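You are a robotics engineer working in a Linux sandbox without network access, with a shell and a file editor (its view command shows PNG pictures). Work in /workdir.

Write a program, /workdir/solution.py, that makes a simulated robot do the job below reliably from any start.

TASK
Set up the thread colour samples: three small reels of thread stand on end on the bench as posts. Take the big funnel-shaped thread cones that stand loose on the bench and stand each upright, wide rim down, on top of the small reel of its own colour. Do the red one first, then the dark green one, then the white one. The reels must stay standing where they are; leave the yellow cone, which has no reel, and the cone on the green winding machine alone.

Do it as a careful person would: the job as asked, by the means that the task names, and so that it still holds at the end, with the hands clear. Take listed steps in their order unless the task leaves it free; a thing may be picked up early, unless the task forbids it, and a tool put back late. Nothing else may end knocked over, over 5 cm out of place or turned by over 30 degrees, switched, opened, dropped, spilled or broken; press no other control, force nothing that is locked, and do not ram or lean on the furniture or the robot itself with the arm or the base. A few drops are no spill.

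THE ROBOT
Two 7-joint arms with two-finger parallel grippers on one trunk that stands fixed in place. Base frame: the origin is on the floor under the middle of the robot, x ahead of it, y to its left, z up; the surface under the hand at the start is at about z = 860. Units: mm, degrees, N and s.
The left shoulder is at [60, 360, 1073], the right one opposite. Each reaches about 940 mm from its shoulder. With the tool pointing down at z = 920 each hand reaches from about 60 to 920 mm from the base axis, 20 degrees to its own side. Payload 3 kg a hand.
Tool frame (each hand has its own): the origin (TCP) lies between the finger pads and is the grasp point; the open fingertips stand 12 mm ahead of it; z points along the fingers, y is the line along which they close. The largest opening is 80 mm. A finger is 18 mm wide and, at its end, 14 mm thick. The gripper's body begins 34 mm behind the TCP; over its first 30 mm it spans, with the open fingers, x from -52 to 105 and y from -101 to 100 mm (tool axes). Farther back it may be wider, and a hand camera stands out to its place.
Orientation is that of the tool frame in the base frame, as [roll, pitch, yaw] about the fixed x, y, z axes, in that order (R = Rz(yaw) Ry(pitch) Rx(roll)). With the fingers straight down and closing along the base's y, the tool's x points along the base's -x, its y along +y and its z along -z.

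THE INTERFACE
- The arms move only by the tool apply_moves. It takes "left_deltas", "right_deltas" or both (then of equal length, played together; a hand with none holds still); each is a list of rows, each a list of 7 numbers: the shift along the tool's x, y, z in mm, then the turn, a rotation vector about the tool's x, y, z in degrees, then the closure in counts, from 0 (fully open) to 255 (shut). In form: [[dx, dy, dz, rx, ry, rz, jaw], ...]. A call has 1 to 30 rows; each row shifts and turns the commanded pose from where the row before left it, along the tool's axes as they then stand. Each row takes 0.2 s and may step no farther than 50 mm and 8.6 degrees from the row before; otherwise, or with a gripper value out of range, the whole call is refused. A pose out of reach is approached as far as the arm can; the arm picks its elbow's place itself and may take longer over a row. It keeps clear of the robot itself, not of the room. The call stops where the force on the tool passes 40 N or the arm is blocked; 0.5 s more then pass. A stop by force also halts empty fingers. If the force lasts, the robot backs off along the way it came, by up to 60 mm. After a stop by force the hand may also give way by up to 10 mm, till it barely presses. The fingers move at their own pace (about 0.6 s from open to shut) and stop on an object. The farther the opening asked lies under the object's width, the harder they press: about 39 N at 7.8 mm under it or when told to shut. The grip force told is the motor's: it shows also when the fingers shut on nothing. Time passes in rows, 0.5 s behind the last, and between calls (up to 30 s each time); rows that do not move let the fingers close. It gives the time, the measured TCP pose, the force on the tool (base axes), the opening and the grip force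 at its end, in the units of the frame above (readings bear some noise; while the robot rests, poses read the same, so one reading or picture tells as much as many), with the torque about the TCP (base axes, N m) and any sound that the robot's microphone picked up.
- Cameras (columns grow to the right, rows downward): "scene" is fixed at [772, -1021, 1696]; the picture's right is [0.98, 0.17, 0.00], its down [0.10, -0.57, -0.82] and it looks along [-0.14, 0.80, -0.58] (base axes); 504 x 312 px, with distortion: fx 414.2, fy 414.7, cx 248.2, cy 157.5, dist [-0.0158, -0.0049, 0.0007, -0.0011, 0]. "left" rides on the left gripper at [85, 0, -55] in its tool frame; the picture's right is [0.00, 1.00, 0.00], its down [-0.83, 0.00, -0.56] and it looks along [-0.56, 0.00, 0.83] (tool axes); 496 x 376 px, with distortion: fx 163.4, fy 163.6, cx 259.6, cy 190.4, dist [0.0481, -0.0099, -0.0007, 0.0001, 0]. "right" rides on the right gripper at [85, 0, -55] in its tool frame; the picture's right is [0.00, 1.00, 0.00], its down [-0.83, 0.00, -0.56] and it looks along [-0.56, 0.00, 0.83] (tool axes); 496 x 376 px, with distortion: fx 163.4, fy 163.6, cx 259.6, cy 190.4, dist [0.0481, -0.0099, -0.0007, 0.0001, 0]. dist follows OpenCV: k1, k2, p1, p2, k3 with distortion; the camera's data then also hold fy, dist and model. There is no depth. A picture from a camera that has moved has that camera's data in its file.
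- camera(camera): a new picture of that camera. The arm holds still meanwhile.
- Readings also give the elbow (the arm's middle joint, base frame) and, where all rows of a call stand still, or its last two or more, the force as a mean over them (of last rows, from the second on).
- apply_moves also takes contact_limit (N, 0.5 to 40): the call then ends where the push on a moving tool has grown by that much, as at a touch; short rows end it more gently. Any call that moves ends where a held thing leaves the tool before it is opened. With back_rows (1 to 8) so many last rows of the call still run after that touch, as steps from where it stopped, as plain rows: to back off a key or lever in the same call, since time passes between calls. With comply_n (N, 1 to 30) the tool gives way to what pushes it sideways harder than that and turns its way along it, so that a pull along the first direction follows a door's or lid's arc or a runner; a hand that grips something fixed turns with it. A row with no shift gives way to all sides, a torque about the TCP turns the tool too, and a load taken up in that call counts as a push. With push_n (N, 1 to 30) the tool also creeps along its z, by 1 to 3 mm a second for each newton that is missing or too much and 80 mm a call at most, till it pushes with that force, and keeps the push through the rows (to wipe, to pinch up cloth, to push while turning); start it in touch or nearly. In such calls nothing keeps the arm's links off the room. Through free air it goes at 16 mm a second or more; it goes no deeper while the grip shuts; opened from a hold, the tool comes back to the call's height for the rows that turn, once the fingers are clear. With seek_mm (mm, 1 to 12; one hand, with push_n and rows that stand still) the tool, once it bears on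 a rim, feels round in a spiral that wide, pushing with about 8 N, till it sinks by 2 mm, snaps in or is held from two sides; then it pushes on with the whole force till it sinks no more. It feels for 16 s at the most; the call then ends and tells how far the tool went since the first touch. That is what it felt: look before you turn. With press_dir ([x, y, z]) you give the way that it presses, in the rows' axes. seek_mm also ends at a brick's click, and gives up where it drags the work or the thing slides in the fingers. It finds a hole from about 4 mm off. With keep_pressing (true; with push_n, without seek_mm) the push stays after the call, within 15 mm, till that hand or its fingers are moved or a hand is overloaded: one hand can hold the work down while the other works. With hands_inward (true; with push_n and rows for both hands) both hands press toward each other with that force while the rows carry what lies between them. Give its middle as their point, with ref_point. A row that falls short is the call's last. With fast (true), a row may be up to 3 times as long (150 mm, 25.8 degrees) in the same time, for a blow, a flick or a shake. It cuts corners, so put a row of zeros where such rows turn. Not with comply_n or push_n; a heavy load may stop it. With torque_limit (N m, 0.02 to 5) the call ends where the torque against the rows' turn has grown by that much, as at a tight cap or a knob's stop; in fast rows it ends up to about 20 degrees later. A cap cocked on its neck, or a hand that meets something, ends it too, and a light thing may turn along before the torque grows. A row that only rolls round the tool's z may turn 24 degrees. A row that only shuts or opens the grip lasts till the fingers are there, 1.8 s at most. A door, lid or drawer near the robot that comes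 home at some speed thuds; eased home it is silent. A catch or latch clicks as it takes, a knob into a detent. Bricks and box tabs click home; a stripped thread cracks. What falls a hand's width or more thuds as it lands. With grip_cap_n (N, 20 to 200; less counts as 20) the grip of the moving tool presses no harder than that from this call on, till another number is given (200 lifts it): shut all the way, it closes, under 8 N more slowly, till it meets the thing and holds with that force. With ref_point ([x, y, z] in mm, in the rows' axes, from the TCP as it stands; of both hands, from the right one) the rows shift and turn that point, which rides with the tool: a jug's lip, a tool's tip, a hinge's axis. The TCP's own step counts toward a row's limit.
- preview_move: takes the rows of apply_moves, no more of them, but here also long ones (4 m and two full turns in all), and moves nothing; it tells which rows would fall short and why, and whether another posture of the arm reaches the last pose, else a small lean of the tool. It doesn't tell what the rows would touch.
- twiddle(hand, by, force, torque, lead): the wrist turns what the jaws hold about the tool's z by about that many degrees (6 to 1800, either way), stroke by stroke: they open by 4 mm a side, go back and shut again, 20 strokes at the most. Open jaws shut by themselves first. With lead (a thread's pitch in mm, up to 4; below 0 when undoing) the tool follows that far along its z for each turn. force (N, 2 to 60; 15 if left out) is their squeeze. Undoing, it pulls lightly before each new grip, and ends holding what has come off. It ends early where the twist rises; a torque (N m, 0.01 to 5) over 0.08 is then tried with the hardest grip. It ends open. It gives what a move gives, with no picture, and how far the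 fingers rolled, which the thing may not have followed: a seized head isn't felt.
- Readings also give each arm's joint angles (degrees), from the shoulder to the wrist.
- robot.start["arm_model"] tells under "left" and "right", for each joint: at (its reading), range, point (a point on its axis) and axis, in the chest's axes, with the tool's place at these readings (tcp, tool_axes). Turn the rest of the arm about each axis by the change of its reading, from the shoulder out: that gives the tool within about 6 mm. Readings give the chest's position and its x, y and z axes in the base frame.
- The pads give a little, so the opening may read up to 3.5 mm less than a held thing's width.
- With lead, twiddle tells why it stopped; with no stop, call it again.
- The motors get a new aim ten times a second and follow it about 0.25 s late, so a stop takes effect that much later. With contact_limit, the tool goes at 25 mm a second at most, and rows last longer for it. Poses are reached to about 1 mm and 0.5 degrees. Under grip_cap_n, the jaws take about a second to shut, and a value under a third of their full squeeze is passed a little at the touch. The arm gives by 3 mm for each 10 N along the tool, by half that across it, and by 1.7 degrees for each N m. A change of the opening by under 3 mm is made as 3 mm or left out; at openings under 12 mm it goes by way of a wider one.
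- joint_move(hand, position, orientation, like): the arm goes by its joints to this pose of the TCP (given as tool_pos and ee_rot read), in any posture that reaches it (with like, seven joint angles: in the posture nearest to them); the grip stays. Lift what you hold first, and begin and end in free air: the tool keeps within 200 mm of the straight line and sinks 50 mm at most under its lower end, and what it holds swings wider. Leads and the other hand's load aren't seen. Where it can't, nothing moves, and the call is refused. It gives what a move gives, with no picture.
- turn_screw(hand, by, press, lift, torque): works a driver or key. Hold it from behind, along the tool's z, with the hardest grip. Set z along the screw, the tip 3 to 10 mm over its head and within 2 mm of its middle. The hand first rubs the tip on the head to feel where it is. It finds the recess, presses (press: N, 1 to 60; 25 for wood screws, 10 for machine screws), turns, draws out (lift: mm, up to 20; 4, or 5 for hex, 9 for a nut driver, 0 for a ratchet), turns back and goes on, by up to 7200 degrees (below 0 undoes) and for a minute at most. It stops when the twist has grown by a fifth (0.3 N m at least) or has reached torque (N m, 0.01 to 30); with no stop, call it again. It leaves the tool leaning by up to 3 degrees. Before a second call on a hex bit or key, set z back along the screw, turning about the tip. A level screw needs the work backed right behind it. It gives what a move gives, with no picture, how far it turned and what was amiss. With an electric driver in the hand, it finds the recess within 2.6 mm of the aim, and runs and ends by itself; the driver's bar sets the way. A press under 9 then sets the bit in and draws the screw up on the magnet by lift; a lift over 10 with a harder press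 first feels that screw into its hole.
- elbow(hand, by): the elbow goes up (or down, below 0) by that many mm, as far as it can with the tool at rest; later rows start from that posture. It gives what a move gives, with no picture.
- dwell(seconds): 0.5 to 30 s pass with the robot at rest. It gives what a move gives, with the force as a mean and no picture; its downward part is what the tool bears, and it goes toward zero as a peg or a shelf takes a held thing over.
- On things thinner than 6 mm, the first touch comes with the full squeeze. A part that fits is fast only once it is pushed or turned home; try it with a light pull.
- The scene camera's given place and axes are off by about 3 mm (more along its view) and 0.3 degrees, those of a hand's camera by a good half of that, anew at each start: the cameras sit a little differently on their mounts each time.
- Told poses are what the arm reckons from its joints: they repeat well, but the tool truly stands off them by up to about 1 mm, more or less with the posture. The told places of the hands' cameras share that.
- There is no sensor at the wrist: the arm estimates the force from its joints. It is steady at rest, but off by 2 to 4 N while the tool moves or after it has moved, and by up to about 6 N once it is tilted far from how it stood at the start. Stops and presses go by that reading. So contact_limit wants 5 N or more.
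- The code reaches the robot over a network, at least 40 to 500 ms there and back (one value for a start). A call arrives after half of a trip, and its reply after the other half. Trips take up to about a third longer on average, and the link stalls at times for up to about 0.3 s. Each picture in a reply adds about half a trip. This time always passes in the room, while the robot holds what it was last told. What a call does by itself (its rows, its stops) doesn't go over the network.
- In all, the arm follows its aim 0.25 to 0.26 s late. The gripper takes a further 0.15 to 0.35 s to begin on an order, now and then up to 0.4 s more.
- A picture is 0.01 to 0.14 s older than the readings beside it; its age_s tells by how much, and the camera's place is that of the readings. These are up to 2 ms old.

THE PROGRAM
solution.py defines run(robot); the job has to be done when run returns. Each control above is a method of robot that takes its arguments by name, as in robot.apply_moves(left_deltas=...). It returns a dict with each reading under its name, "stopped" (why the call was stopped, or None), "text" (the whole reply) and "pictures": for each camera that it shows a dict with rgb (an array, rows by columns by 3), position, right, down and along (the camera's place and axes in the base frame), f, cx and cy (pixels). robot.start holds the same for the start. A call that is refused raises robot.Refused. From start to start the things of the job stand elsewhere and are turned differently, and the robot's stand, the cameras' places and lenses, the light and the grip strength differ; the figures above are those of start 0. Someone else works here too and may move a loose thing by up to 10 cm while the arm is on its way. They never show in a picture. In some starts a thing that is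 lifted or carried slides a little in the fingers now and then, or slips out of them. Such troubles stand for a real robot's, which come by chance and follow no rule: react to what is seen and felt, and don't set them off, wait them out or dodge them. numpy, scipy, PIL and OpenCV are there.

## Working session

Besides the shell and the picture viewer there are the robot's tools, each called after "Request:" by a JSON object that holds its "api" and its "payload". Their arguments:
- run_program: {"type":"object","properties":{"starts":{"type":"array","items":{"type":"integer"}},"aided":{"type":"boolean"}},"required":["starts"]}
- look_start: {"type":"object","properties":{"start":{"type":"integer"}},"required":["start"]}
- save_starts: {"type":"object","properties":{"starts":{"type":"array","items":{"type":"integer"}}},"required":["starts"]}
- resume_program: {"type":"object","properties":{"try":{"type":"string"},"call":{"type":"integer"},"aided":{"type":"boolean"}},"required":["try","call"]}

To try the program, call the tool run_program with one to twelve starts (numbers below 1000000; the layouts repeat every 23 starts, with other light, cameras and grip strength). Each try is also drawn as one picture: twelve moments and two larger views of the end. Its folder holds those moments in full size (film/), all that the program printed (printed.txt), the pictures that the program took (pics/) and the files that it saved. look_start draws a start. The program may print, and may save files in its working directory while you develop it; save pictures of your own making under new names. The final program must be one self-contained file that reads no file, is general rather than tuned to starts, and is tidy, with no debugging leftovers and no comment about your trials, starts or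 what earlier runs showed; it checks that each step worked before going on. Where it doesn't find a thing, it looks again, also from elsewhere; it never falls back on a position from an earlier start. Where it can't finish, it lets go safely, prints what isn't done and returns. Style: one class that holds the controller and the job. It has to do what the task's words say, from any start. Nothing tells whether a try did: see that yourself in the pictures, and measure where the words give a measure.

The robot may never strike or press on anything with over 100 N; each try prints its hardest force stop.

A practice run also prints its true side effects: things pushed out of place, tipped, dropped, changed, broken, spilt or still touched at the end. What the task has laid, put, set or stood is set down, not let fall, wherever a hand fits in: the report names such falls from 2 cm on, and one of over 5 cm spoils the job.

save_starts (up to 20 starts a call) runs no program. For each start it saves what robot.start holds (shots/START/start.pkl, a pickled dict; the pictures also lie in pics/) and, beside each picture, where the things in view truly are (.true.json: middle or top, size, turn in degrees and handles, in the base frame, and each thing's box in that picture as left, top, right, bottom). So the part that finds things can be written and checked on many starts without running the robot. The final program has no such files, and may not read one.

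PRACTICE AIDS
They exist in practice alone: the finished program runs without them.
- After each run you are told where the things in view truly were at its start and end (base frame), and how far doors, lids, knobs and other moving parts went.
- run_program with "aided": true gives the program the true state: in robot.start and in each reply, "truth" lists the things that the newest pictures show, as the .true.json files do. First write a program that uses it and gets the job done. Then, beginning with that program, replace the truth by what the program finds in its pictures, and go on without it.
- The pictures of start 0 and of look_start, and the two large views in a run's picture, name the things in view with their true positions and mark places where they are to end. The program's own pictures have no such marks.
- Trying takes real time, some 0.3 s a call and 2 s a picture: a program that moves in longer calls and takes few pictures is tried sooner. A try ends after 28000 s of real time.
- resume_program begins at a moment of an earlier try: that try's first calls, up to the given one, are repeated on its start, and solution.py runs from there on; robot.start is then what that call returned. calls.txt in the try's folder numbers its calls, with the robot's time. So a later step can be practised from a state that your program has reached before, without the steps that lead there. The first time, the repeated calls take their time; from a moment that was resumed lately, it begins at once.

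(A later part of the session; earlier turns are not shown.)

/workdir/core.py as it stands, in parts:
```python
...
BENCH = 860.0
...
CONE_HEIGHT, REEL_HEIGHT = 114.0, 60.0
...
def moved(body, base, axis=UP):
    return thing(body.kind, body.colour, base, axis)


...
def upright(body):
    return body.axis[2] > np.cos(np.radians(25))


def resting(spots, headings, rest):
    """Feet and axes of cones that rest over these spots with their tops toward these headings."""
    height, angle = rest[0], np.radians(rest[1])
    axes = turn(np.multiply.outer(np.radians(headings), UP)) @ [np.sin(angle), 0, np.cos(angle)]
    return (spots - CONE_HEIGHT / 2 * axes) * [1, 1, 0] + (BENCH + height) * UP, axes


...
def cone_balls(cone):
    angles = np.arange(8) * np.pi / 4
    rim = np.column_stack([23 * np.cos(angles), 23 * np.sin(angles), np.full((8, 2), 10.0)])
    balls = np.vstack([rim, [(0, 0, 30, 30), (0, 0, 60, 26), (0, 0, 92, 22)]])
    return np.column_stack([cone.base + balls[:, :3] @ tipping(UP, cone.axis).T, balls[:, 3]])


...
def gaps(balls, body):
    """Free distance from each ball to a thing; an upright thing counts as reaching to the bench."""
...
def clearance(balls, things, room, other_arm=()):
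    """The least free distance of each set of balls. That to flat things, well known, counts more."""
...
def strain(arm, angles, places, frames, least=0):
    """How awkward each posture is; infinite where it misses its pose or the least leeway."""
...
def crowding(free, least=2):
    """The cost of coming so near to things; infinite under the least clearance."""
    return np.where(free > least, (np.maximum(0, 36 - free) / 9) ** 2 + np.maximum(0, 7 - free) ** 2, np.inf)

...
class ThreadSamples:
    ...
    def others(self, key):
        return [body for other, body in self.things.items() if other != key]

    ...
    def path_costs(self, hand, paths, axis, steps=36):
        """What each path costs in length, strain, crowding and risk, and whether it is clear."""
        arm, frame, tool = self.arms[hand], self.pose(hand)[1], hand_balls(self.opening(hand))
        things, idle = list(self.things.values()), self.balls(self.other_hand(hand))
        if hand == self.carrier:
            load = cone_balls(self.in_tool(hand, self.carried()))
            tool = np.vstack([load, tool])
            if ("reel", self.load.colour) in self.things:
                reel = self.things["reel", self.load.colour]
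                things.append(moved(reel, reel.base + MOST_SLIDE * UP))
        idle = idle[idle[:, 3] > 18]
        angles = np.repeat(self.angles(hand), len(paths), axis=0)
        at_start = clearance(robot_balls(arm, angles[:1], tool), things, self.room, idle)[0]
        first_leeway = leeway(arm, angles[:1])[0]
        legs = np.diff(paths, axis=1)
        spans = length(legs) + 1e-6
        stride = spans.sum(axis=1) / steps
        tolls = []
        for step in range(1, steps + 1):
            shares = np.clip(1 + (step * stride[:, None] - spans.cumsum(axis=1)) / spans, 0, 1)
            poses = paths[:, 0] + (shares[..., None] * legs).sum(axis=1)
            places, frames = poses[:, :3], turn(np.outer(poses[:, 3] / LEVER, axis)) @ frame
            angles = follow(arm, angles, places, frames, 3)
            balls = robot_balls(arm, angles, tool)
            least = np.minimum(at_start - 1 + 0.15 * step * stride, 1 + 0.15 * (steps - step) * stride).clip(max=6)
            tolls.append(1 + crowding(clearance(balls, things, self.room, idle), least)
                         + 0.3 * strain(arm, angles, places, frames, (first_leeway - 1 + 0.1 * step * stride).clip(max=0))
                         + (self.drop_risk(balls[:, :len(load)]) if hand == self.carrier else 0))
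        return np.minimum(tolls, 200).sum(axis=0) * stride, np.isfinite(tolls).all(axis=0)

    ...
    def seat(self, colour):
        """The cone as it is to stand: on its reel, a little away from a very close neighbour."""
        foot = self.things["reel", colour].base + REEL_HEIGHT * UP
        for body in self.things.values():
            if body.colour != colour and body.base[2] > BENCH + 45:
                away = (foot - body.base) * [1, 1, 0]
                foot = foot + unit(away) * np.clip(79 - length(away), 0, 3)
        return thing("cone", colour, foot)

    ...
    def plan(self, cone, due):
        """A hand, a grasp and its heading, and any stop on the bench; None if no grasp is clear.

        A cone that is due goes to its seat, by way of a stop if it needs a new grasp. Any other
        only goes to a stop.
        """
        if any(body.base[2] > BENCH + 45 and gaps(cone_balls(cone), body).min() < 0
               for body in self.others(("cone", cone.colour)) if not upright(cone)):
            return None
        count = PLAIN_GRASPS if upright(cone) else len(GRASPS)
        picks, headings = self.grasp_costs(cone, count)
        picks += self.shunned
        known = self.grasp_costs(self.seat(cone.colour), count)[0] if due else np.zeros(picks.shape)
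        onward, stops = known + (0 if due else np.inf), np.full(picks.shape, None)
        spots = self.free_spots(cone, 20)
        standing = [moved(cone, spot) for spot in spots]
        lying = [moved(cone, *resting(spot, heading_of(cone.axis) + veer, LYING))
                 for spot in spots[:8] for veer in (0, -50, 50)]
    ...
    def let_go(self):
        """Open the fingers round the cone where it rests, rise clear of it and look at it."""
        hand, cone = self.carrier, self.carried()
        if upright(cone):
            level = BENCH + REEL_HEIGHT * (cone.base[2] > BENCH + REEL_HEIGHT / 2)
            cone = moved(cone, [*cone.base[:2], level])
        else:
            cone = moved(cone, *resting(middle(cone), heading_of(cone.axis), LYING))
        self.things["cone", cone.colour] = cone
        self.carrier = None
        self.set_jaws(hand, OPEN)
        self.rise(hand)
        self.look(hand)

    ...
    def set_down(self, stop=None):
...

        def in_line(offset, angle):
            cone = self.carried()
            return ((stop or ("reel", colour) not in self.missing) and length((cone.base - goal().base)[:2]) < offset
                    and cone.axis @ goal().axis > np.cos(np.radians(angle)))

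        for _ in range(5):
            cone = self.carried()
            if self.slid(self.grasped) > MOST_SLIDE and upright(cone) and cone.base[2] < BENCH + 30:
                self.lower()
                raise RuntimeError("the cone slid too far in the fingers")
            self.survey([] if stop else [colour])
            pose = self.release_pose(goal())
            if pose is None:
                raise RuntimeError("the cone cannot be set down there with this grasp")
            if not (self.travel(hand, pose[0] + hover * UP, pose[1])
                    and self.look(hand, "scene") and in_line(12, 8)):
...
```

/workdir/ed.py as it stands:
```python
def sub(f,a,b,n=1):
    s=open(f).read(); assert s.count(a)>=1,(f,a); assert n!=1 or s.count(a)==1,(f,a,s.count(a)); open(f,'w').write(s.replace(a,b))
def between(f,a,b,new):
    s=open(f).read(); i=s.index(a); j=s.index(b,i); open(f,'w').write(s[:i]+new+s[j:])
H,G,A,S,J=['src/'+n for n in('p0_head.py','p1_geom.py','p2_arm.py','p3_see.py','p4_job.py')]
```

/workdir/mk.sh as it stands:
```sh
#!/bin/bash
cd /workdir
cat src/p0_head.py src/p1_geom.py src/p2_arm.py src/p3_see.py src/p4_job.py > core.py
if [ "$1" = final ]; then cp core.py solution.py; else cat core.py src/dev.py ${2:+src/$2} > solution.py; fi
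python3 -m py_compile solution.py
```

View /workdir/runs/011_start2/film.png

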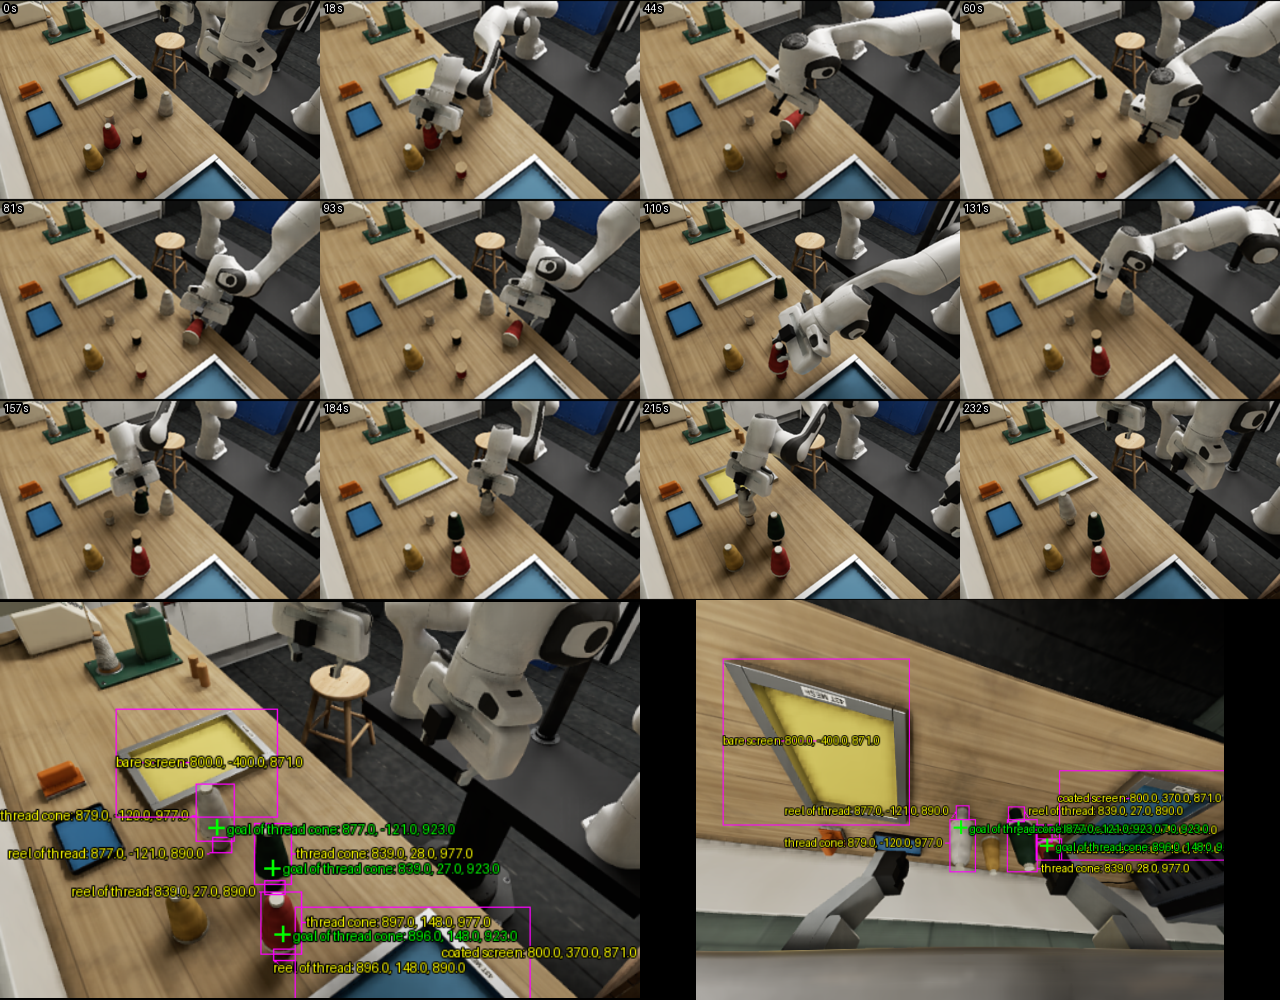

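```bash
cd /workdir && cut -c1-175 runs/011_start2/trace.txt | sed -n 1,90p
```

```text
     1.5 r rows  3 [600.3, -164.7, 1169.3] [180.0, 9.9, -164.9] q[11, -4, 9, 111, 0, 63, 5] w80.0 F[1.3, -1.2, 0.0] 
     3.0 l rows  3 [599.7, 165.1, 1169.2] [-180.0, 10.0, 164.9] q[13, -4, 7, 111, 0, 63, 5] w80.0 F[1.2, -1.1, 0.5] 
LOOK0 l/r/s 1.7s cr(1,0,0) 0.92/3.0 cg(-0,-0,0) 0.99/3.0 cy[1011,13,860] 0.98/2.2 cw(-0,0,0) 0.96/3.0 rr(-0,1,0) 0.88/2.1 rg(0,1,0) 0.94/2.4 rw(-0,0,0) 0.97/2.2 
PLAN P 3s r r [45] via [790. 170.] up 27.195325306145197 1.2042931769999998
    10.1 l rows  7 [560.3, 399.3, 1201.1] [-179.9, 14.9, 135.0] q[6, -17, -13, 120, 8, 67, -54] w80.0 F[0.1, -0.1, 0.5] 
    13.2 r rows 10 [918.9, -26.8, 1029.5] [179.9, 44.9, -152.9] q[16, 65, 11, 40, -5, 31, -7] w80.0 F[-0.4, 0.0, 0.7] 
LOOK1 r 0.1s cr(-0,0,0) 1.00/1.0 cy~0.95/0.2 rr(1,0,0) 0.98/1.0 
    15.0 r rows  3 [918.6, -26.4, 991.9] [-180.0, 45.0, -152.9] q[16, 67, 11, 42, -5, 27, -7] w80.0 F[0.3, 1.6, -0.2] 
    17.5 r rows  9 [917.9, -26.1, 947.5] [-180.0, 45.0, -152.9] q[16, 71, 11, 41, -5, 24, -7] w80.0 F[0.2, 1.0, 1.0] 
LOOK2 r 0.1s cr(1,2,0) 0.96/1.0 rr(0,0,0) 0.96/1.0 rg~0.40/0.3 
    19.9 r rows  1 [917.7, -27.2, 946.9] [-180.0, 45.0, -152.5] q[16, 71, 11, 42, -5, 23, -8] w45.2 F[-0.2, -0.1, -1.0] 
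    21.0 r rows  2 [917.5, -26.7, 962.1] [-179.9, 44.9, -152.4] q[16, 69, 11, 43, -5, 24, -8] w45.2 F[-0.9, 0.2, -3.1] 
    25.4 r rows 20 [786.2, 61.3, 1023.2] [179.9, 45.3, -151.2] q[28, 41, 2, 84, -8, 10, 8] w0.0 F[-0.6, -0.4, -1.4] stopped in row 12 (right hand): the held thing left the too
>>> The red cone: the cone slipped out of the fingers.
    27.0 r rows  1 [786.1, 61.8, 1023.3] [179.8, 45.3, -151.2] q[28, 41, 2, 84, -8, 10, 8] w80.0 F[-0.3, -1.5, 0.4] 
    28.5 r rows  4 [786.1, 61.5, 1064.2] [179.8, 45.3, -151.2] q[27, 38, 4, 83, -8, 14, 7] w80.0 F[1.8, 0.0, -1.3] 
LOOK3 l/r/s 0.5s cr(-5,1,0)t98/97 0.55/2.0 cg(-0,-0,0) 0.83/0.6 cy(2,1,0) 0.97/3.0 cw(5,2,0) 0.90/1.4 rr(0,0,0) 0.88/1.9 rg(-0,1,0) 0.90/2.1 rw(1,1,0) 0.83/1.2 
PLAN P 28s r LYING l [100  24   4   0] via [672. 141.] lying -152.33754500845595 4.935719731
    39.0 r rows 15 [558.8, -400.8, 1200.6] [179.9, 15.4, -135.2] q[-9, -17, 0, 121, 14, 68, -58] w80.0 F[-1.6, 1.4, 0.8] 
    44.4 l rows 18 [753.6, 3.1, 1004.6] [174.1, 2.1, 20.6] q[23, 48, 5, 57, 2, 72, -133] w80.0 F[1.0, -1.3, -0.5] 
LOOK4 l 0.1s cr(-4,-1,0)t98/97 1.00/0.9 cg(-0,-1,0) 0.92/0.8 cw(4,1,0) 0.76/1.0 rw(1,0,0) 0.97/0.8 
    46.5 l rows  5 [755.6, -0.3, 938.0] [174.1, 2.1, 20.1] q[23, 51, 6, 61, 1, 65, -134] w80.0 F[0.5, -0.9, 0.8] 
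    49.2 l rows 10 [756.4, -1.5, 892.9] [174.1, 2.1, 20.6] q[24, 55, 4, 62, 3, 61, -134] w80.0 F[1.1, 0.3, 1.7] 
LOOK5 l 0.1s cw~0.46/0.1 
    51.5 l rows  1 [756.5, -1.7, 892.6] [174.0, 2.1, 20.6] q[24, 55, 4, 62, 3, 61, -134] w59.6 F[1.0, 0.2, 1.5] 
    52.8 l rows  3 [756.1, -1.7, 921.8] [174.1, 2.1, 20.6] q[24, 52, 4, 61, 3, 64, -134] w59.6 F[-0.5, -0.4, -1.7] 
LOOK6 l/s 0.3s cr(-4,-1,-0)t98/97 HELD(kept) 0.51/0.0 cg~0.82/0.4 cy(2,1,0) 1.00/1.0 cw~0.32/0.1 rr~0.96/0.4 rg(-0,1,0) 0.97/0.6 rw(1,-1,0) 0.93/0.9 
    57.5 l rows  8 [722.2, 91.8, 912.2] [-177.8, 2.3, 22.2] q[21, 41, 1, 81, -1, 61, -135] w59.2 F[0.8, -1.1, -1.1] 
    59.6 l rows  6 [651.4, 133.2, 907.6] [-179.9, 1.9, 21.7] q[18, 26, 3, 107, 0, 48, -138] w59.2 F[0.5, -0.7, -1.2] 
LOOK7 l/s 0.3s cr(-3,-0,2)t98/99 HELD(kept) 0.00/0.0 cg(-0,-1,0) 0.99/1.0 cy(2,1,0) 1.00/1.0 cw(3,1,0) 0.76/1.6 rr~0.92/0.4 rg(0,1,0) 0.98/0.7 rw(1,-1,0) 0.93/0.7 
    61.7 l rows  1 [649.1, 131.7, 903.4] [-180.0, 2.0, 21.8] q[20, 27, 1, 107, 1, 48, -138] w59.2 F[0.6, -0.5, -1.3] 
    63.8 l rows 16 [650.0, 131.0, 896.6] [180.0, 2.1, 21.7] q[20, 27, 1, 107, 1, 47, -138] w58.2 F[0.9, -1.0, 1.2] stopped in row 7 (left hand): the force on the tool changed 
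    65.4 l rows 12 [649.6, 131.3, 896.6] [-179.9, 2.1, 21.7] q[20, 27, 1, 107, 1, 47, -138] w58.2 F[0.7, -1.1, 1.0] stopped in row 4 (left hand): the force on the tool changed
LOOK8 l 0.1s cr(-1,1,4)t98/97 HELD(kept) 0.88/0.0 cw~0.51/0.5 
    67.2 l rows  1 [649.6, 131.3, 896.6] [-179.9, 2.1, 21.7] q[20, 27, 1, 107, 1, 47, -138] w80.0 F[0.6, -1.4, 0.8] 
    69.8 l rows  9 [649.6, 130.9, 999.9] [-179.9, 2.1, 21.7] q[19, 19, 2, 103, 1, 59, -138] w80.0 F[0.4, -0.3, -0.6] 
LOOK9 l 0.1s cr(-2,-3,0)t98/97 0.98/0.9 cg~0.95/0.5 cw(1,1,0) 0.79/1.0 
PLAN P 70s r LYING l [62 88  3  0] -156.80605711800138 0.2024603599999999
    73.4 l rows 10 [590.7, 109.6, 999.7] [-179.9, -35.7, 22.8] q[32, 6, -3, 129, -54, 34, -86] w80.0 F[2.2, -1.6, -1.2] 
LOOK10 l 0.1s cr(-2,-2,0)t98/97 0.99/1.0 cg~0.99/0.1 cw(0,-1,0) 0.96/1.0 rr~0.91/0.3 rg(1,-0,0) 0.97/0.9 rw~0.83/0.1 
    75.5 l rows  5 [590.7, 110.7, 927.2] [-179.9, -35.7, 23.9] q[32, 14, -4, 128, -63, 30, -74] w80.0 F[2.1, -0.3, 0.1] 
    78.1 l rows  9 [589.9, 109.1, 882.8] [180.0, -35.7, 23.4] q[33, 19, -6, 127, -70, 27, -67] w80.0 F[2.5, -0.3, 0.7] 
LOOK11 l 0.1s cr(-1,-1,0)t98/97 0.81/1.0 
    80.5 l rows  1 [589.9, 109.3, 882.9] [-179.9, -35.6, 23.4] q[33, 19, -6, 127, -70, 27, -67] w43.4 F[2.3, -0.3, 0.8] 
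    82.2 l rows  3 [589.5, 109.6, 912.0] [179.9, -35.6, 23.5] q[32, 16, -4, 128, -66, 28, -71] w26.8 F[2.9, -0.6, -0.2] stopped in row 3 (left hand): the held thing left the t
>>> The red cone: the cone slipped out of the fingers.
    84.0 l rows  1 [589.7, 109.6, 912.2] [179.9, -35.6, 23.5] q[32, 16, -4, 128, -66, 28, -71] w79.6 F[2.5, -0.9, -0.2] 
    86.3 l rows  8 [589.2, 110.0, 1000.0] [179.9, -35.5, 23.5] q[31, 5, -2, 129, -54, 35, -85] w79.6 F[2.1, -0.9, -1.2] 
LOOK12 l/r/s 0.5s cr(-3,-1,0)t98/97 0.45/3.0 cg(-0,-0,0) 0.99/2.1 cy(2,1,0) 0.98/2.0 cw(0,-1,0) 0.95/3.0 rr(1,0,0) 0.90/1.0 rg(1,-0,0) 0.96/2.0 rw(1,-0,0) 0.93/1.4 
PLAN P 86s r LYING l [52 88  3  0] -153.86562454542968 0.20269080899999992
    90.4 l rows  7 [601.4, 113.6, 1000.4] [-179.9, -45.9, 26.2] q[33, 7, -2, 127, -70, 40, -69] w79.6 F[1.1, -1.5, -0.2] 
LOOK13 l 0.1s cr(-2,-1,0)t98/97 1.00/1.0 cy(4,-1,0) 0.99/0.8 cw(0,-2,0) 0.94/1.0 rr(2,0,0) 0.95/1.0 rg(2,-0,0) 0.96/0.9 rw~0.91/0.4 
    92.6 l rows  5 [601.8, 113.0, 927.7] [-180.0, -46.0, 25.8] q[33, 15, -3, 126, -79, 36, -58] w79.6 F[2.2, -1.3, 0.4] 
    95.3 l rows 10 [601.0, 113.7, 881.8] [179.8, -45.7, 26.4] q[33, 21, -4, 125, -84, 35, -51] w79.6 F[3.5, -1.0, -0.5] 
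LOOK14 l 0.1s cr(-2,-1,0)t98/97 0.95/1.0 rg~0.99/0.3 
    97.6 l rows  1 [600.9, 113.8, 881.9] [179.7, -45.7, 26.5] q[33, 21, -4, 125, -84, 35, -51] w43.8 F[3.3, -0.9, -0.5] 
    99.0 l rows  3 [600.7, 114.3, 911.8] [179.8, -45.5, 26.5] q[32, 17, -3, 126, -80, 36, -56] w43.8 F[2.9, -0.9, -3.0] 
LOOK15 l/s 0.2s cr(-1,-0,1)t99/97 HELD 1.00/1.8 cg(-0,-0,0) 0.99/1.0 cy(3,-1,0) 1.00/1.0 cw(0,-1,0) 0.91/1.1 rr~0.85/0.4 rg(2,-1,0) 0.96/1.6 rw(1,-0,0) 0.90/0.7 
   106.5 l rows 24 [823.4, 138.6, 966.4] [-179.4, 54.1, 160.0] q[7, 41, 10, 100, -6, -14, -3] w42.8 F[1.8, -1.3, -1.1] 
   107.9 l rows  3 [823.8, 139.4, 1033.8] [-179.5, 53.9, 160.3] q[6, 34, 11, 101, -5, -8, -2] w42.8 F[2.5, -1.0, -1.5] 
   109.4 l rows  3 [895.1, 148.8, 1034.6] [-179.5, 54.0, 160.4] q[3, 46, 14, 80, -6, 2, -5] w42.8 F[1.7, -0.4, -1.9] 
LOOK16 l/s 0.2s cr(0,1,2)t3/5 HELD 0.95/1.6 cg(-0,-0,0) 0.99/1.0 cy(2,-2,0) 0.96/2.0 cw~0.92/0.4 rr~0.87/0.4 rg~0.93/0.1 rw(-1,-0,0) 0.94/1.2 
   111.4 l rows  2 [896.2, 149.1, 1023.4] [-179.5, 50.8, 160.3] q[4, 46, 13, 79, -6, 6, -5] w42.8 F[2.2, -1.4, -1.1] 
   114.2 l rows 16 [896.0, 149.4, 1015.2] [-179.7, 50.8, 160.2] q[4, 47, 13, 79, -6, 5, -5] w42.8 F[2.1, -1.5, 1.0] stopped in row 9 (left hand): the force on the tool changed
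   115.9 l rows 11 [896.1, 149.3, 1015.1] [-179.7, 50.8, 160.2] q[4, 47, 13, 79, -6, 5, -5] w42.8 F[2.0, -2.0, 1.6] stopped in row 5 (left hand): the force on the tool changed
LOOK17 l 0.1s cr(-0,-0,2)t3/1 HELD 0.99/1.0 cy(2,-2,0) 0.94/1.0 rr(1,0,0) 0.88/0.6 rg~0.88/0.4 rw~0.80/0.4 
   117.7 l rows  1 [896.1, 149.3, 1015.0] [-179.7, 50.8, 160.2] q[4, 47, 13, 79, -6, 5, -5] w79.8 F[1.8, -1.7, 0.7] 
   119.5 l rows  5 [896.3, 149.4, 1072.8] [-179.6, 50.8, 160.2] q[3, 43, 14, 78, -6, 10, -5] w79.8 F[2.4, -2.1, -1.0] 
LOOK18 l 0.1s cr(-2,1,0) 0.99/0.9 cy(1,-2,0) 0.97/1.0 rw(-1,-0,0) 0.90/0.9 
PLAN P 120s g l [27] -40.85193184295293 0.10187066599999994
   124.2 l rows 15 [687.3, -182.3, 1005.2] [179.9, 26.9, 139.1] q[32, 44, 13, 73, -14, 37, 7] w79.8 F[0.5, -1.2, 0.7] 
LOOK19 l 0.1s cg(-1,0,0) 0.98/1.0 cy~0.97/0.3 rw(-1,-0,0) 0.96/1.0 
   125.7 l rows  1 [685.5, -182.2, 992.9] [179.9, 26.9, 139.1] q[32, 44, 13, 74, -14, 36, 7] w79.8 F[0.7, -1.4, 0.4] 
   128.3 l rows  9 [687.0, -182.1, 948.2] [179.9, 26.9, 139.2] q[32, 48, 12, 75, -15, 32, 8] w79.8 F[0.8, -1.5, 0.9] 
LOOK20 l 0.1s cg(-0,-0,0) 0.94/1.0 rw(-2,-0,0) 0.97/1.0 
   130.8 l rows  1 [686.9, -182.2, 948.0] [179.9, 26.9, 139.2] q[32, 48, 12, 75, -15, 32, 8] w43.2 F[0.7, -1.4, 0.9] 
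   131.9 l rows  2 [686.9, -182.2, 962.8] [179.9, 26.8, 139.2] q[32, 47, 12, 74, -14, 33, 8] w43.2 F[1.3, -1.4, -1.4] 
   135.7 l rows 14 [712.3, -62.6, 962.9] [-179.5, 27.0, 160.8] q[31, 36, 2, 91, -15, 27, 26] w33.2 F[1.0, -1.4, 0.2] stopped in row 10 (left hand): the held thing left the too
>>> The green cone: the cone slipped out of the fingers.
   137.6 l rows  1 [712.3, -62.2, 962.7] [-179.4, 27.0, 160.8] q[31, 36, 2, 91, -15, 27, 26] w80.0 F[1.6, -1.2, 0.3] 
   139.4 l rows  5 [712.1, -62.4, 1020.9] [-179.4, 26.9, 160.8] q[31, 32, 3, 90, -14, 33, 24] w80.0 F[1.4, -0.9, -0.2] 
LOOK21 l/r/s 0.5s cr(-1,-0,0) 0.98/2.7 cg(0,-0,0) 0.99/3.0 cy(1,-1,0) 0.98/3.0 cw(-1,0,0) 0.96/2.7 rr(1,1,0) 0.94/1.1 rg(2,-0,0) 0.83/2.0 rw(-1,0,0) 0.87/2.3 
PLAN P 139s g r [33] 86.3840170658327 0.11049619299999947
   144.9 l rows 14 [559.5, 399.6, 1200.4] [179.9, 15.1, 135.0] q[2, -17, -9, 121, 10, 67, -55] w80.0 F[0.7, 0.7, 0.1] 
   148.7 r rows 13 [739.1, -94.1, 1005.7] [179.9, 33.1, -93.6] q[5, 31, 13, 90, 31, 52, -89] w80.0 F[-0.8, 2.3, 0.1] 
LOOK22 r 0.1s cr(-1,-0,0) 0.97/0.7 cg(-1,1,0) 0.98/1.0 cy(1,0,0) 1.00/1.0 cw(-1,-0,0) 0.80/1.0 rr~0.92/0.4 rg(1,-0,0) 0.97/1.0 rw(-2,0,0) 0.97/1.0 
   150.2 r rows  1 [736.1, -93.6, 993.0] [179.8, 33.1, -93.7] q[5, 32, 14, 91, 32, 51, -90] w80.0 F[0.7, -0.2, 0.5] 
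   152.9 r rows 10 [737.4, -93.1, 948.5] [-179.7, 32.8, -93.4] q[5, 35, 14, 92, 32, 46, -92] w80.0 F[-1.1, -0.8, 1.9] 
LOOK23 r 0.3s cr~0.97/0.3 cg(-1,2,0) 0.85/1.0 cy(1,1,0) 1.00/1.0 cw~0.73/1.0 rg(0,0,0) 0.95/1.0 rw(-1,1,0) 0.91/0.8 
   155.4 r rows  1 [737.5, -93.1, 948.3] [-179.8, 32.8, -93.5] q[5, 35, 14, 92, 32, 46, -92] w43.8 F[-0.8, -0.6, 1.5] 
```

```bash
cd /workdir && python3 - <<'E'
from ed import *
sub(J,'''            least = np.minimum(at_start - 1 + 0.15 * step * stride, 1 + 0.15 * (steps - step) * stride).clip(max=6)
            tolls.append(1 + crowding(clearance(balls, things, self.room, idle), least)
                         + 0.3 * strain(arm, angles, places, frames, (first_leeway - 1 + 0.1 * step * stride).clip(max=0))
''','''            gone, ahead = step * stride, (steps - step) * stride
            least_gap = np.minimum(first_gap - 1 + 0.15 * gone, 1 + 0.15 * ahead).clip(max=6)
            least_leeway = (first_leeway - 1 + 0.1 * gone).clip(max=0)
            tolls.append(1 + crowding(clearance(balls, things, self.room, idle), least_gap)
                         + 0.3 * strain(arm, angles, places, frames, least_leeway)
''')
sub(J,'at_start = clearance','first_gap = clearance')
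sub(J,'''        if any(body.base[2] > BENCH + 45 and gaps(cone_balls(cone), body).min() < 0
               for body in self.others(("cone", cone.colour)) if not upright(cone)):
            return None
''','''        overhead = filter(raised, self.others(("cone", cone.colour)))
        if not upright(cone) and any(gaps(cone_balls(cone), body).min() < 0 for body in overhead):
            return None
''')
sub(J,'body.colour != colour and body.base[2] > BENCH + 45','body.colour != colour and raised(body)')
sub(G,'''def resting(''','''def raised(body):
    """Whether a thing stands on top of a reel."""
    return upright(body) and body.base[2] > BENCH + REEL_HEIGHT / 2


def resting(''')
sub(J,'''            level = BENCH + REEL_HEIGHT * (cone.base[2] > BENCH + REEL_HEIGHT / 2)
            cone = moved(cone, [*cone.base[:2], level])
''','''            cone = moved(cone, [*cone.base[:2], BENCH + REEL_HEIGHT * raised(cone)])
''')
sub(J,'''and upright(cone) and cone.base[2] < BENCH + 30:''','''and upright(cone) and not raised(cone):''')
E
./mk.sh && awk 'length>115{print FILENAME": "FNR": "length}' src/p*.py; python3 -m pyflakes core.py 2>&1 | head; wc core.py
```

```text
src/p0_head.py: 45: 116
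src/p4_job.py: 171: 119
src/p4_job.py: 543: 117
src/p4_job.py: 576: 117
python3.13: No module named pyflakes
 1265  7857 64359 core.py
```

Request:
{"api": "run_program", "payload": {"starts": [1000,1001,1002,1003,1004,1005,1006,1007,1008,1009,1010,1011]}}

```text
start 1000: the program ran to its end; ended at 124 s after 71 calls; force stops 0; side effects: none; picture: runs/012_start1000/film.png
truly, at the start (base frame, mm): thread cone middle [723.0, 158.0, 917.0], turned 145.0 degrees; reel of thread middle [654.0, 71.0, 890.0], turned -135.0 degrees; thread cone middle [647.0, -164.0, 917.0], turned 54.0 degrees; reel of thread middle [648.0, -27.0, 890.0], turned -1.0 degrees; thread cone middle [567.0, 98.0, 917.0], turned -126.0 degrees; reel of thread middle [791.0, -146.0, 890.0], turned -152.0 degrees; coated screen middle [750.0, 370.0, 871.0], turned -90.0 degrees
truly, at the end (base frame, mm): thread cone middle [656.0, 69.0, 977.0], turned 141.0 degrees; reel of thread middle [654.0, 71.0, 890.0], turned -135.0 degrees; thread cone middle [647.0, -29.0, 977.0], turned 72.0 degrees; reel of thread middle [648.0, -27.0, 890.0], turned -1.0 degrees; thread cone middle [792.0, -144.0, 977.0], turned -128.0 degrees; reel of thread middle [791.0, -146.0, 890.0], turned -152.0 degrees; coated screen middle [750.0, 370.0, 871.0], turned -90.0 degrees; thread cone middle [883.0, 50.0, 917.0], turned 180.0 degrees; bare screen middle [750.0, -400.0, 871.0], turned -90.0 degrees
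truly, parts that move: exposure unit power switch slides from 0 (shut) to 16 (open) mm: -0 at the start, -0 to -0 on the way, -0 at the end
All three cones stand on their reels.
cpu 11.2 clock 121.5

start 1001: the program ran to its end; ended at 126 s after 70 calls; force stops 0; side effects: none; picture: runs/012_start1001/film.png
truly, at the start (base frame, mm): thread cone middle [598.0, 42.0, 917.0], turned -53.0 degrees; reel of thread middle [878.0, 158.0, 890.0], turned 10.0 degrees; thread cone middle [557.0, -126.0, 917.0], turned 43.0 degrees; reel of thread middle [760.0, 1.0, 890.0], turned 36.0 degrees; thread cone middle [584.0, 141.0, 917.0], turned 166.0 degrees; reel of thread middle [827.0, -31.0, 890.0], turned -15.0 degrees; bare screen middle [750.0, -400.0, 871.0], turned -90.0 degrees; coated screen middle [750.0, 370.0, 871.0], turned -90.0 degrees
truly, at the end (base frame, mm): thread cone middle [882.0, 158.0, 977.0], turned -111.0 degrees; reel of thread middle [878.0, 158.0, 890.0], turned 10.0 degrees; thread cone middle [760.0, 4.0, 977.0], turned 41.0 degrees; reel of thread middle [760.0, 1.0, 890.0], turned 36.0 degrees; thread cone middle [832.0, -33.0, 977.0], turned 125.0 degrees; reel of thread middle [827.0, -31.0, 890.0], turned -15.0 degrees; coated screen middle [750.0, 370.0, 871.0], turned -90.0 degrees; bare screen middle [750.0, -400.0, 871.0], turned -90.0 degrees
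truly, parts that move: exposure unit power switch slides from 0 (shut) to 16 (open) mm: -0 at the start, -0 to -0 on the way, -0 at the end
All three cones stand on their reels.
cpu 10.5 clock 124.1

start 1002: the program ran to its end; ended at 102 s after 70 calls; force stops 0; side effects: none; picture: runs/012_start1002/film.png
truly, at the start (base frame, mm): thread cone middle [595.0, -57.0, 917.0], turned -16.0 degrees; reel of thread middle [695.0, 116.0, 890.0], turned -18.0 degrees; thread cone middle [663.0, -168.0, 917.0], turned -4.0 degrees; reel of thread middle [720.0, -73.0, 890.0], turned 106.0 degrees; thread cone middle [536.0, 105.0, 917.0], turned -174.0 degrees; reel of thread middle [795.0, -132.0, 890.0], turned -125.0 degrees; bare screen middle [750.0, -400.0, 871.0], turned -90.0 degrees; coated screen middle [750.0, 370.0, 871.0], turned -90.0 degrees
truly, at the end (base frame, mm): thread cone middle [695.0, 115.0, 977.0], turned -11.0 degrees; reel of thread middle [695.0, 116.0, 890.0], turned -18.0 degrees; thread cone middle [720.0, -73.0, 977.0], turned -4.0 degrees; reel of thread middle [720.0, -73.0, 890.0], turned 106.0 degrees; thread cone middle [797.0, -132.0, 977.0], turned 139.0 degrees; reel of thread middle [795.0, -132.0, 890.0], turned -125.0 degrees; coated screen middle [750.0, 370.0, 871.0], turned -90.0 degrees; bare screen middle [750.0, -400.0, 871.0], turned -90.0 degrees
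All three cones stand on their reels.
cpu 11.2 clock 100.9

start 1003: the program ran to its end; ended at 443 s after 358 calls; force stops 0; side effects: thread cone tipped; green thread tipped; green thread was pushed out of place; picture: runs/012_start1003/film.png
truly, at the start (base frame, mm): thread cone middle [589.0, -151.0, 917.0], turned 106.0 degrees; reel of thread middle [791.0, 155.0, 890.0], turned -21.0 degrees; thread cone middle [696.0, -176.0, 917.0], turned 96.0 degrees; reel of thread middle [583.0, 60.0, 890.0], turned -12.0 degrees; thread cone middle [707.0, 136.0, 917.0], turned 22.0 degrees; reel of thread middle [897.0, 32.0, 890.0], turned -59.0 degrees; coated screen middle [750.0, 370.0, 871.0], turned -90.0 degrees; bare screen middle [750.0, -400.0, 871.0], turned -90.0 degrees
truly, at the end (base frame, mm): thread cone middle [793.0, 156.0, 977.0], turned 104.0 degrees; reel of thread middle [791.0, 155.0, 890.0], turned -21.0 degrees; thread cone middle [705.0, -13.0, 917.0], turned 121.0 degrees; reel of thread middle [590.0, 53.0, 880.0], turned 21.0 degrees; thread cone middle [549.0, 134.0, 884.0], turned 148.0 degrees; reel of thread middle [897.0, 32.0, 890.0], turned -59.0 degrees; coated screen middle [750.0, 370.0, 871.0], turned -90.0 degrees; bare screen middle [750.0, -400.0, 871.0], turned -90.0 degrees; thread cone middle [960.0, 118.0, 917.0], turned 180.0 degrees
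truly, parts that move: exposure unit power switch slides from 0 (shut) to 16 (open) mm: -0 at the start, -0 to -0 on the way, -0 at the end
The red cone: the cone slid too far in the fingers.
STOP 101.7 stopped in row 5 (left hand): the held thing left the tool; the commanded pose i
The white cone: the cone slipped out of the fingers.
P 104s r l [20] via [740. -80.] up
The white cone: the cone slid too far in the fingers.
P 129s w LYING l [ 85  64   3 180] via [570. 170.] up
P 145s w LYING l [ 85  64   3 180] via [570. 170.] up
P 158s w LYING l [ 85  64   3 180] via [570. 170.] up
P 173s w LYING l [ 85  64   3 180] via [570. 170.] up
STOP 269.4 stopped in row 4 (left hand): the held thing left the tool; the commanded pose i
The white cone: the cone slipped out of the fingers.
P 272s g LYING r [62 88  3  0]
The green cone: cannot find the green reel.
The green cone: the cone slid too far in the fingers.
The green cone: cannot find the green reel.
The green cone: cannot find the green reel.
Not done: the green cone, the white cone.
cpu 76.6 clock 442.4

start 1004: the program ran to its end; ended at 109 s after 71 calls; force stops 0; side effects: none; picture: runs/012_start1004/film.png
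truly, at the start (base frame, mm): thread cone middle [783.0, -130.0, 917.0], turned -106.0 degrees; reel of thread middle [785.0, 62.0, 890.0], turned 65.0 degrees; thread cone middle [666.0, -191.0, 917.0], turned 166.0 degrees; reel of thread middle [698.0, 29.0, 890.0], turned 64.0 degrees; thread cone middle [658.0, 108.0, 917.0], turned -77.0 degrees; reel of thread middle [897.0, -165.0, 890.0], turned -142.0 degrees; coated screen middle [800.0, 320.0, 871.0], turned -90.0 degrees; bare screen middle [800.0, -450.0, 871.0], turned -90.0 degrees
truly, at the end (base frame, mm): thread cone middle [787.0, 66.0, 977.0], turned -76.0 degrees; reel of thread middle [785.0, 62.0, 890.0], turned 65.0 degrees; thread cone middle [698.0, 30.0, 977.0], turned -178.0 degrees; reel of thread middle [698.0, 29.0, 890.0], turned 64.0 degrees; thread cone middle [899.0, -163.0, 977.0], turned -41.0 degrees; reel of thread middle [897.0, -165.0, 890.0], turned -142.0 degrees; coated screen middle [800.0, 320.0, 871.0], turned -90.0 degrees
All three cones stand on their reels.
cpu 10.8 clock 108.3

start 1005: the program ran to its end; ended at 145 s after 91 calls; force stops 0; side effects: none; picture: runs/012_start1005/film.png
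truly, at the start (base frame, mm): thread cone middle [821.0, 116.0, 917.0], turned -141.0 degrees; reel of thread middle [885.0, 14.0, 890.0], turned -139.0 degrees; thread cone middle [610.0, -141.0, 917.0], turned -3.0 degrees; reel of thread middle [626.0, -42.0, 890.0], turned 143.0 degrees; thread cone middle [678.0, 159.0, 917.0], turned 135.0 degrees; reel of thread middle [693.0, -98.0, 890.0], turned 96.0 degrees; coated screen middle [800.0, 420.0, 871.0], turned -90.0 degrees; bare screen middle [800.0, -350.0, 871.0], turned -90.0 degrees
truly, at the end (base frame, mm): thread cone middle [888.0, 14.0, 977.0], turned -116.0 degrees; reel of thread middle [885.0, 14.0, 890.0], turned -139.0 degrees; thread cone middle [626.0, -41.0, 977.0], turned -2.0 degrees; reel of thread middle [626.0, -42.0, 890.0], turned 143.0 degrees; thread cone middle [695.0, -99.0, 977.0], turned 144.0 degrees; reel of thread middle [693.0, -98.0, 890.0], turned 96.0 degrees; bare screen middle [800.0, -350.0, 871.0], turned -90.0 degrees; coated screen middle [800.0, 420.0, 871.0], turned -90.0 degrees
STOP 98.7 stopped in row 5 (right hand): the held thing left the tool; the commanded pose 
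The white cone: the cone slipped out of the fingers.
All three cones stand on their reels.
cpu 15.8 clock 143.9

start 1006: the program ran to its end; ended at 98 s after 73 calls; force stops 0; side effects: none; picture: runs/012_start1006/film.png
truly, at the start (base frame, mm): thread cone middle [779.0, 107.0, 917.0], turned 134.0 degrees; reel of thread middle [879.0, 42.0, 890.0], turned 1.0 degrees; thread cone middle [625.0, -159.0, 917.0], turned -119.0 degrees; reel of thread middle [846.0, -143.0, 890.0], turned -30.0 degrees; thread cone middle [629.0, 73.0, 917.0], turned 58.0 degrees; reel of thread middle [897.0, -220.0, 890.0], turned -117.0 degrees; coated screen middle [750.0, 320.0, 871.0], turned -90.0 degrees; bare screen middle [750.0, -450.0, 871.0], turned -90.0 degrees
truly, at the end (base frame, mm): thread cone middle [878.0, 42.0, 977.0], turned 137.0 degrees; reel of thread middle [879.0, 42.0, 890.0], turned 1.0 degrees; thread cone middle [844.0, -144.0, 977.0], turned -117.0 degrees; reel of thread middle [846.0, -143.0, 890.0], turned -30.0 degrees; thread cone middle [899.0, -217.0, 977.0], turned 82.0 degrees; reel of thread middle [897.0, -220.0, 890.0], turned -117.0 degrees; coated screen middle [750.0, 320.0, 871.0], turned -90.0 degrees; bare screen middle [750.0, -450.0, 871.0], turned -90.0 degrees
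truly, parts that move: exposure unit power switch slides from 0 (shut) to 16 (open) mm: -0 at the start, -0 to -0 on the way, -0 at the end
All three cones stand on their reels.
cpu 10.2 clock 97.8

start 1007: the program ran to its end; ended at 42 s after 52 calls; force stops 0; side effects: none; picture: runs/012_start1007/film.png
truly, at the start (base frame, mm): thread cone middle [911.0, 56.0, 917.0], turned -175.0 degrees; reel of thread middle [955.0, 144.0, 890.0], turned -8.0 degrees; thread cone middle [678.0, -155.0, 917.0], turned 32.0 degrees; reel of thread middle [905.0, -49.0, 890.0], turned -109.0 degrees; thread cone middle [795.0, 150.0, 917.0], turned -39.0 degrees; reel of thread middle [817.0, -92.0, 890.0], turned 105.0 degrees
truly, at the end (base frame, mm): thread cone middle [981.0, 30.0, 917.0], turned 180.0 degrees; reel of thread middle [955.0, 144.0, 890.0], turned -8.0 degrees; thread cone middle [678.0, -155.0, 917.0], turned 32.0 degrees; reel of thread middle [905.0, -49.0, 890.0], turned -109.0 degrees; thread cone middle [795.0, 150.0, 917.0], turned -39.0 degrees; reel of thread middle [817.0, -92.0, 890.0], turned 105.0 degrees; coated screen middle [800.0, 370.0, 871.0], turned -90.0 degrees; bare screen middle [800.0, -400.0, 871.0], turned -90.0 degrees
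The red cone: no clear grasp takes the red cone where it belongs.
The red cone: no clear grasp takes the red cone where it belongs.
The red cone: no clear grasp takes the red cone where it belongs.
The red cone: no clear grasp takes the red cone where it belongs.
The red cone: no clear grasp takes the red cone where it belongs.
The red cone: no clear grasp takes the red cone where it belongs.
The red cone: no clear grasp takes the red cone where it belongs.
The red cone: no clear grasp takes the red cone where it belongs.
The red cone: no clear grasp takes the red cone where it belongs.
The red cone: no clear grasp takes the red cone where it belongs.
The red cone: no clear grasp takes the red cone where it belongs.
The red cone: no clear grasp takes the red cone where it belongs.
The red cone: no clear grasp takes the red cone where it belongs.
Not done: the red cone, the green cone, the white cone.
cpu 9.1 clock 40.4

start 1008: the program ran to its end; ended at 81 s after 75 calls; force stops 0; side effects: thread cone tipped; picture: runs/012_start1008/film.png
truly, at the start (base frame, mm): thread cone middle [766.0, 67.0, 917.0], turned 13.0 degrees; reel of thread middle [861.0, 125.0, 890.0], turned 58.0 degrees; thread cone middle [664.0, -172.0, 917.0], turned -134.0 degrees; reel of thread middle [856.0, -25.0, 890.0], turned 67.0 degrees; thread cone middle [607.0, 43.0, 917.0], turned 46.0 degrees; reel of thread middle [821.0, -152.0, 890.0], turned -149.0 degrees
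truly, at the end (base frame, mm): thread cone middle [863.0, 123.0, 977.0], turned 14.0 degrees; reel of thread middle [861.0, 125.0, 890.0], turned 58.0 degrees; thread cone middle [833.0, -102.0, 884.0], turned -131.0 degrees; reel of thread middle [856.0, -25.0, 890.0], turned 67.0 degrees; thread cone middle [607.0, 43.0, 917.0], turned 46.0 degrees; reel of thread middle [821.0, -152.0, 890.0], turned -149.0 degrees; coated screen middle [800.0, 370.0, 871.0], turned -90.0 degrees; bare screen middle [800.0, -400.0, 871.0], turned -90.0 degrees
STOP 58.7 stopped in row 4 (right hand): the held thing left the tool; the commanded pose 
The green cone: the cone slipped out of the fingers.
The green cone: no clear grasp takes the green cone where it belongs.
The green cone: no clear grasp takes the green cone where it belongs.
The green cone: no clear grasp takes the green cone where it belongs.
The green cone: no clear grasp takes the green cone where it belongs.
The green cone: no clear grasp takes the green cone where it belongs.
The green cone: no clear grasp takes the green cone where it belongs.
The green cone: no clear grasp takes the green cone where it belongs.
The green cone: no clear grasp takes the green cone where it belongs.
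The green cone: no clear grasp takes the green cone where it belongs.
Not done: the green cone, the white cone.
cpu 14.1 clock 79.8

start 1009: the program ran to its end; ended at 181 s after 102 calls; force stops 0; side effects: none; picture: runs/012_start1009/film.png
truly, at the start (base frame, mm): thread cone middle [648.0, -65.0, 917.0], turned 50.0 degrees; reel of thread middle [747.0, 126.0, 890.0], turned -49.0 degrees; thread cone middle [595.0, -167.0, 917.0], turned 15.0 degrees; reel of thread middle [869.0, -79.0, 890.0], turned 96.0 degrees; thread cone middle [626.0, 157.0, 917.0], turned 156.0 degrees; reel of thread middle [924.0, -166.0, 890.0], turned 5.0 degrees; bare screen middle [750.0, -400.0, 871.0], turned -90.0 degrees; coated screen middle [750.0, 370.0, 871.0], turned -90.0 degrees
truly, at the end (base frame, mm): thread cone middle [745.0, 127.0, 977.0], turned 54.0 degrees; reel of thread middle [747.0, 126.0, 890.0], turned -49.0 degrees; thread cone middle [867.0, -76.0, 977.0], turned 21.0 degrees; reel of thread middle [869.0, -79.0, 890.0], turned 96.0 degrees; thread cone middle [921.0, -161.0, 977.0], turned 167.0 degrees; reel of thread middle [924.0, -166.0, 890.0], turned 5.0 degrees; coated screen middle [750.0, 370.0, 871.0], turned -90.0 degrees; bare screen middle [750.0, -400.0, 871.0], turned -90.0 degrees
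truly, parts that move: exposure unit power switch slides from 0 (shut) to 16 (open) mm: -0 at the start, -0 to -0 on the way, -0 at the end
The red cone: the cone slid too far in the fingers.
STOP 95.5 stopped in row 5 (right hand): the held thing left the tool; the commanded pose 
The green cone: the cone slipped out of the fingers.
All three cones stand on their reels.
cpu 15.6 clock 178.8

start 1010: the program ran to its end; ended at 116 s after 68 calls; force stops 0; side effects: none; picture: runs/012_start1010/film.png
truly, at the start (base frame, mm): thread cone middle [726.0, -55.0, 917.0], turned -2.0 degrees; reel of thread middle [530.0, 88.0, 890.0], turned -161.0 degrees; thread cone middle [540.0, -140.0, 917.0], turned -112.0 degrees; reel of thread middle [627.0, -121.0, 890.0], turned 67.0 degrees; thread cone middle [615.0, 19.0, 917.0], turned 131.0 degrees; reel of thread middle [863.0, -238.0, 890.0], turned 96.0 degrees; bare screen middle [750.0, -450.0, 871.0], turned -90.0 degrees; thread cone middle [849.0, 0.0, 917.0], turned 180.0 degrees
truly, at the end (base frame, mm): thread cone middle [530.0, 89.0, 977.0], turned -1.0 degrees; reel of thread middle [530.0, 88.0, 890.0], turned -161.0 degrees; thread cone middle [626.0, -122.0, 977.0], turned -115.0 degrees; reel of thread middle [627.0, -121.0, 890.0], turned 67.0 degrees; thread cone middle [865.0, -239.0, 977.0], turned 22.0 degrees; reel of thread middle [863.0, -238.0, 890.0], turned 96.0 degrees; coated screen middle [750.0, 320.0, 871.0], turned -90.0 degrees; thread cone middle [849.0, 0.0, 917.0], turned 180.0 degrees; bare screen middle [750.0, -450.0, 871.0], turned -90.0 degrees
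All three cones stand on their reels.
cpu 9.8 clock 114.2

start 1011: the program ran to its end; ended at 125 s after 88 calls; force stops 0; side effects: none; picture: runs/012_start1011/film.png
truly, at the start (base frame, mm): thread cone middle [586.0, 115.0, 917.0], turned -60.0 degrees; reel of thread middle [888.0, 133.0, 890.0], turned -144.0 degrees; thread cone middle [535.0, -149.0, 917.0], turned 109.0 degrees; reel of thread middle [855.0, 15.0, 890.0], turned -50.0 degrees; thread cone middle [771.0, 87.0, 917.0], turned -81.0 degrees; reel of thread middle [805.0, -115.0, 890.0], turned -158.0 degrees; bare screen middle [750.0, -350.0, 871.0], turned -90.0 degrees
truly, at the end (base frame, mm): thread cone middle [888.0, 133.0, 977.0], turned -51.0 degrees; reel of thread middle [888.0, 133.0, 890.0], turned -144.0 degrees; thread cone middle [857.0, 15.0, 977.0], turned 110.0 degrees; reel of thread middle [855.0, 15.0, 890.0], turned -51.0 degrees; thread cone middle [807.0, -112.0, 977.0], turned -75.0 degrees; reel of thread middle [805.0, -115.0, 890.0], turned -158.0 degrees; bare screen middle [750.0, -350.0, 871.0], turned -90.0 degrees; coated screen middle [750.0, 420.0, 871.0], turned -90.0 degrees
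The white cone: the cone slid too far in the fingers.
All three cones stand on their reels.
cpu 13.7 clock 124.0
```

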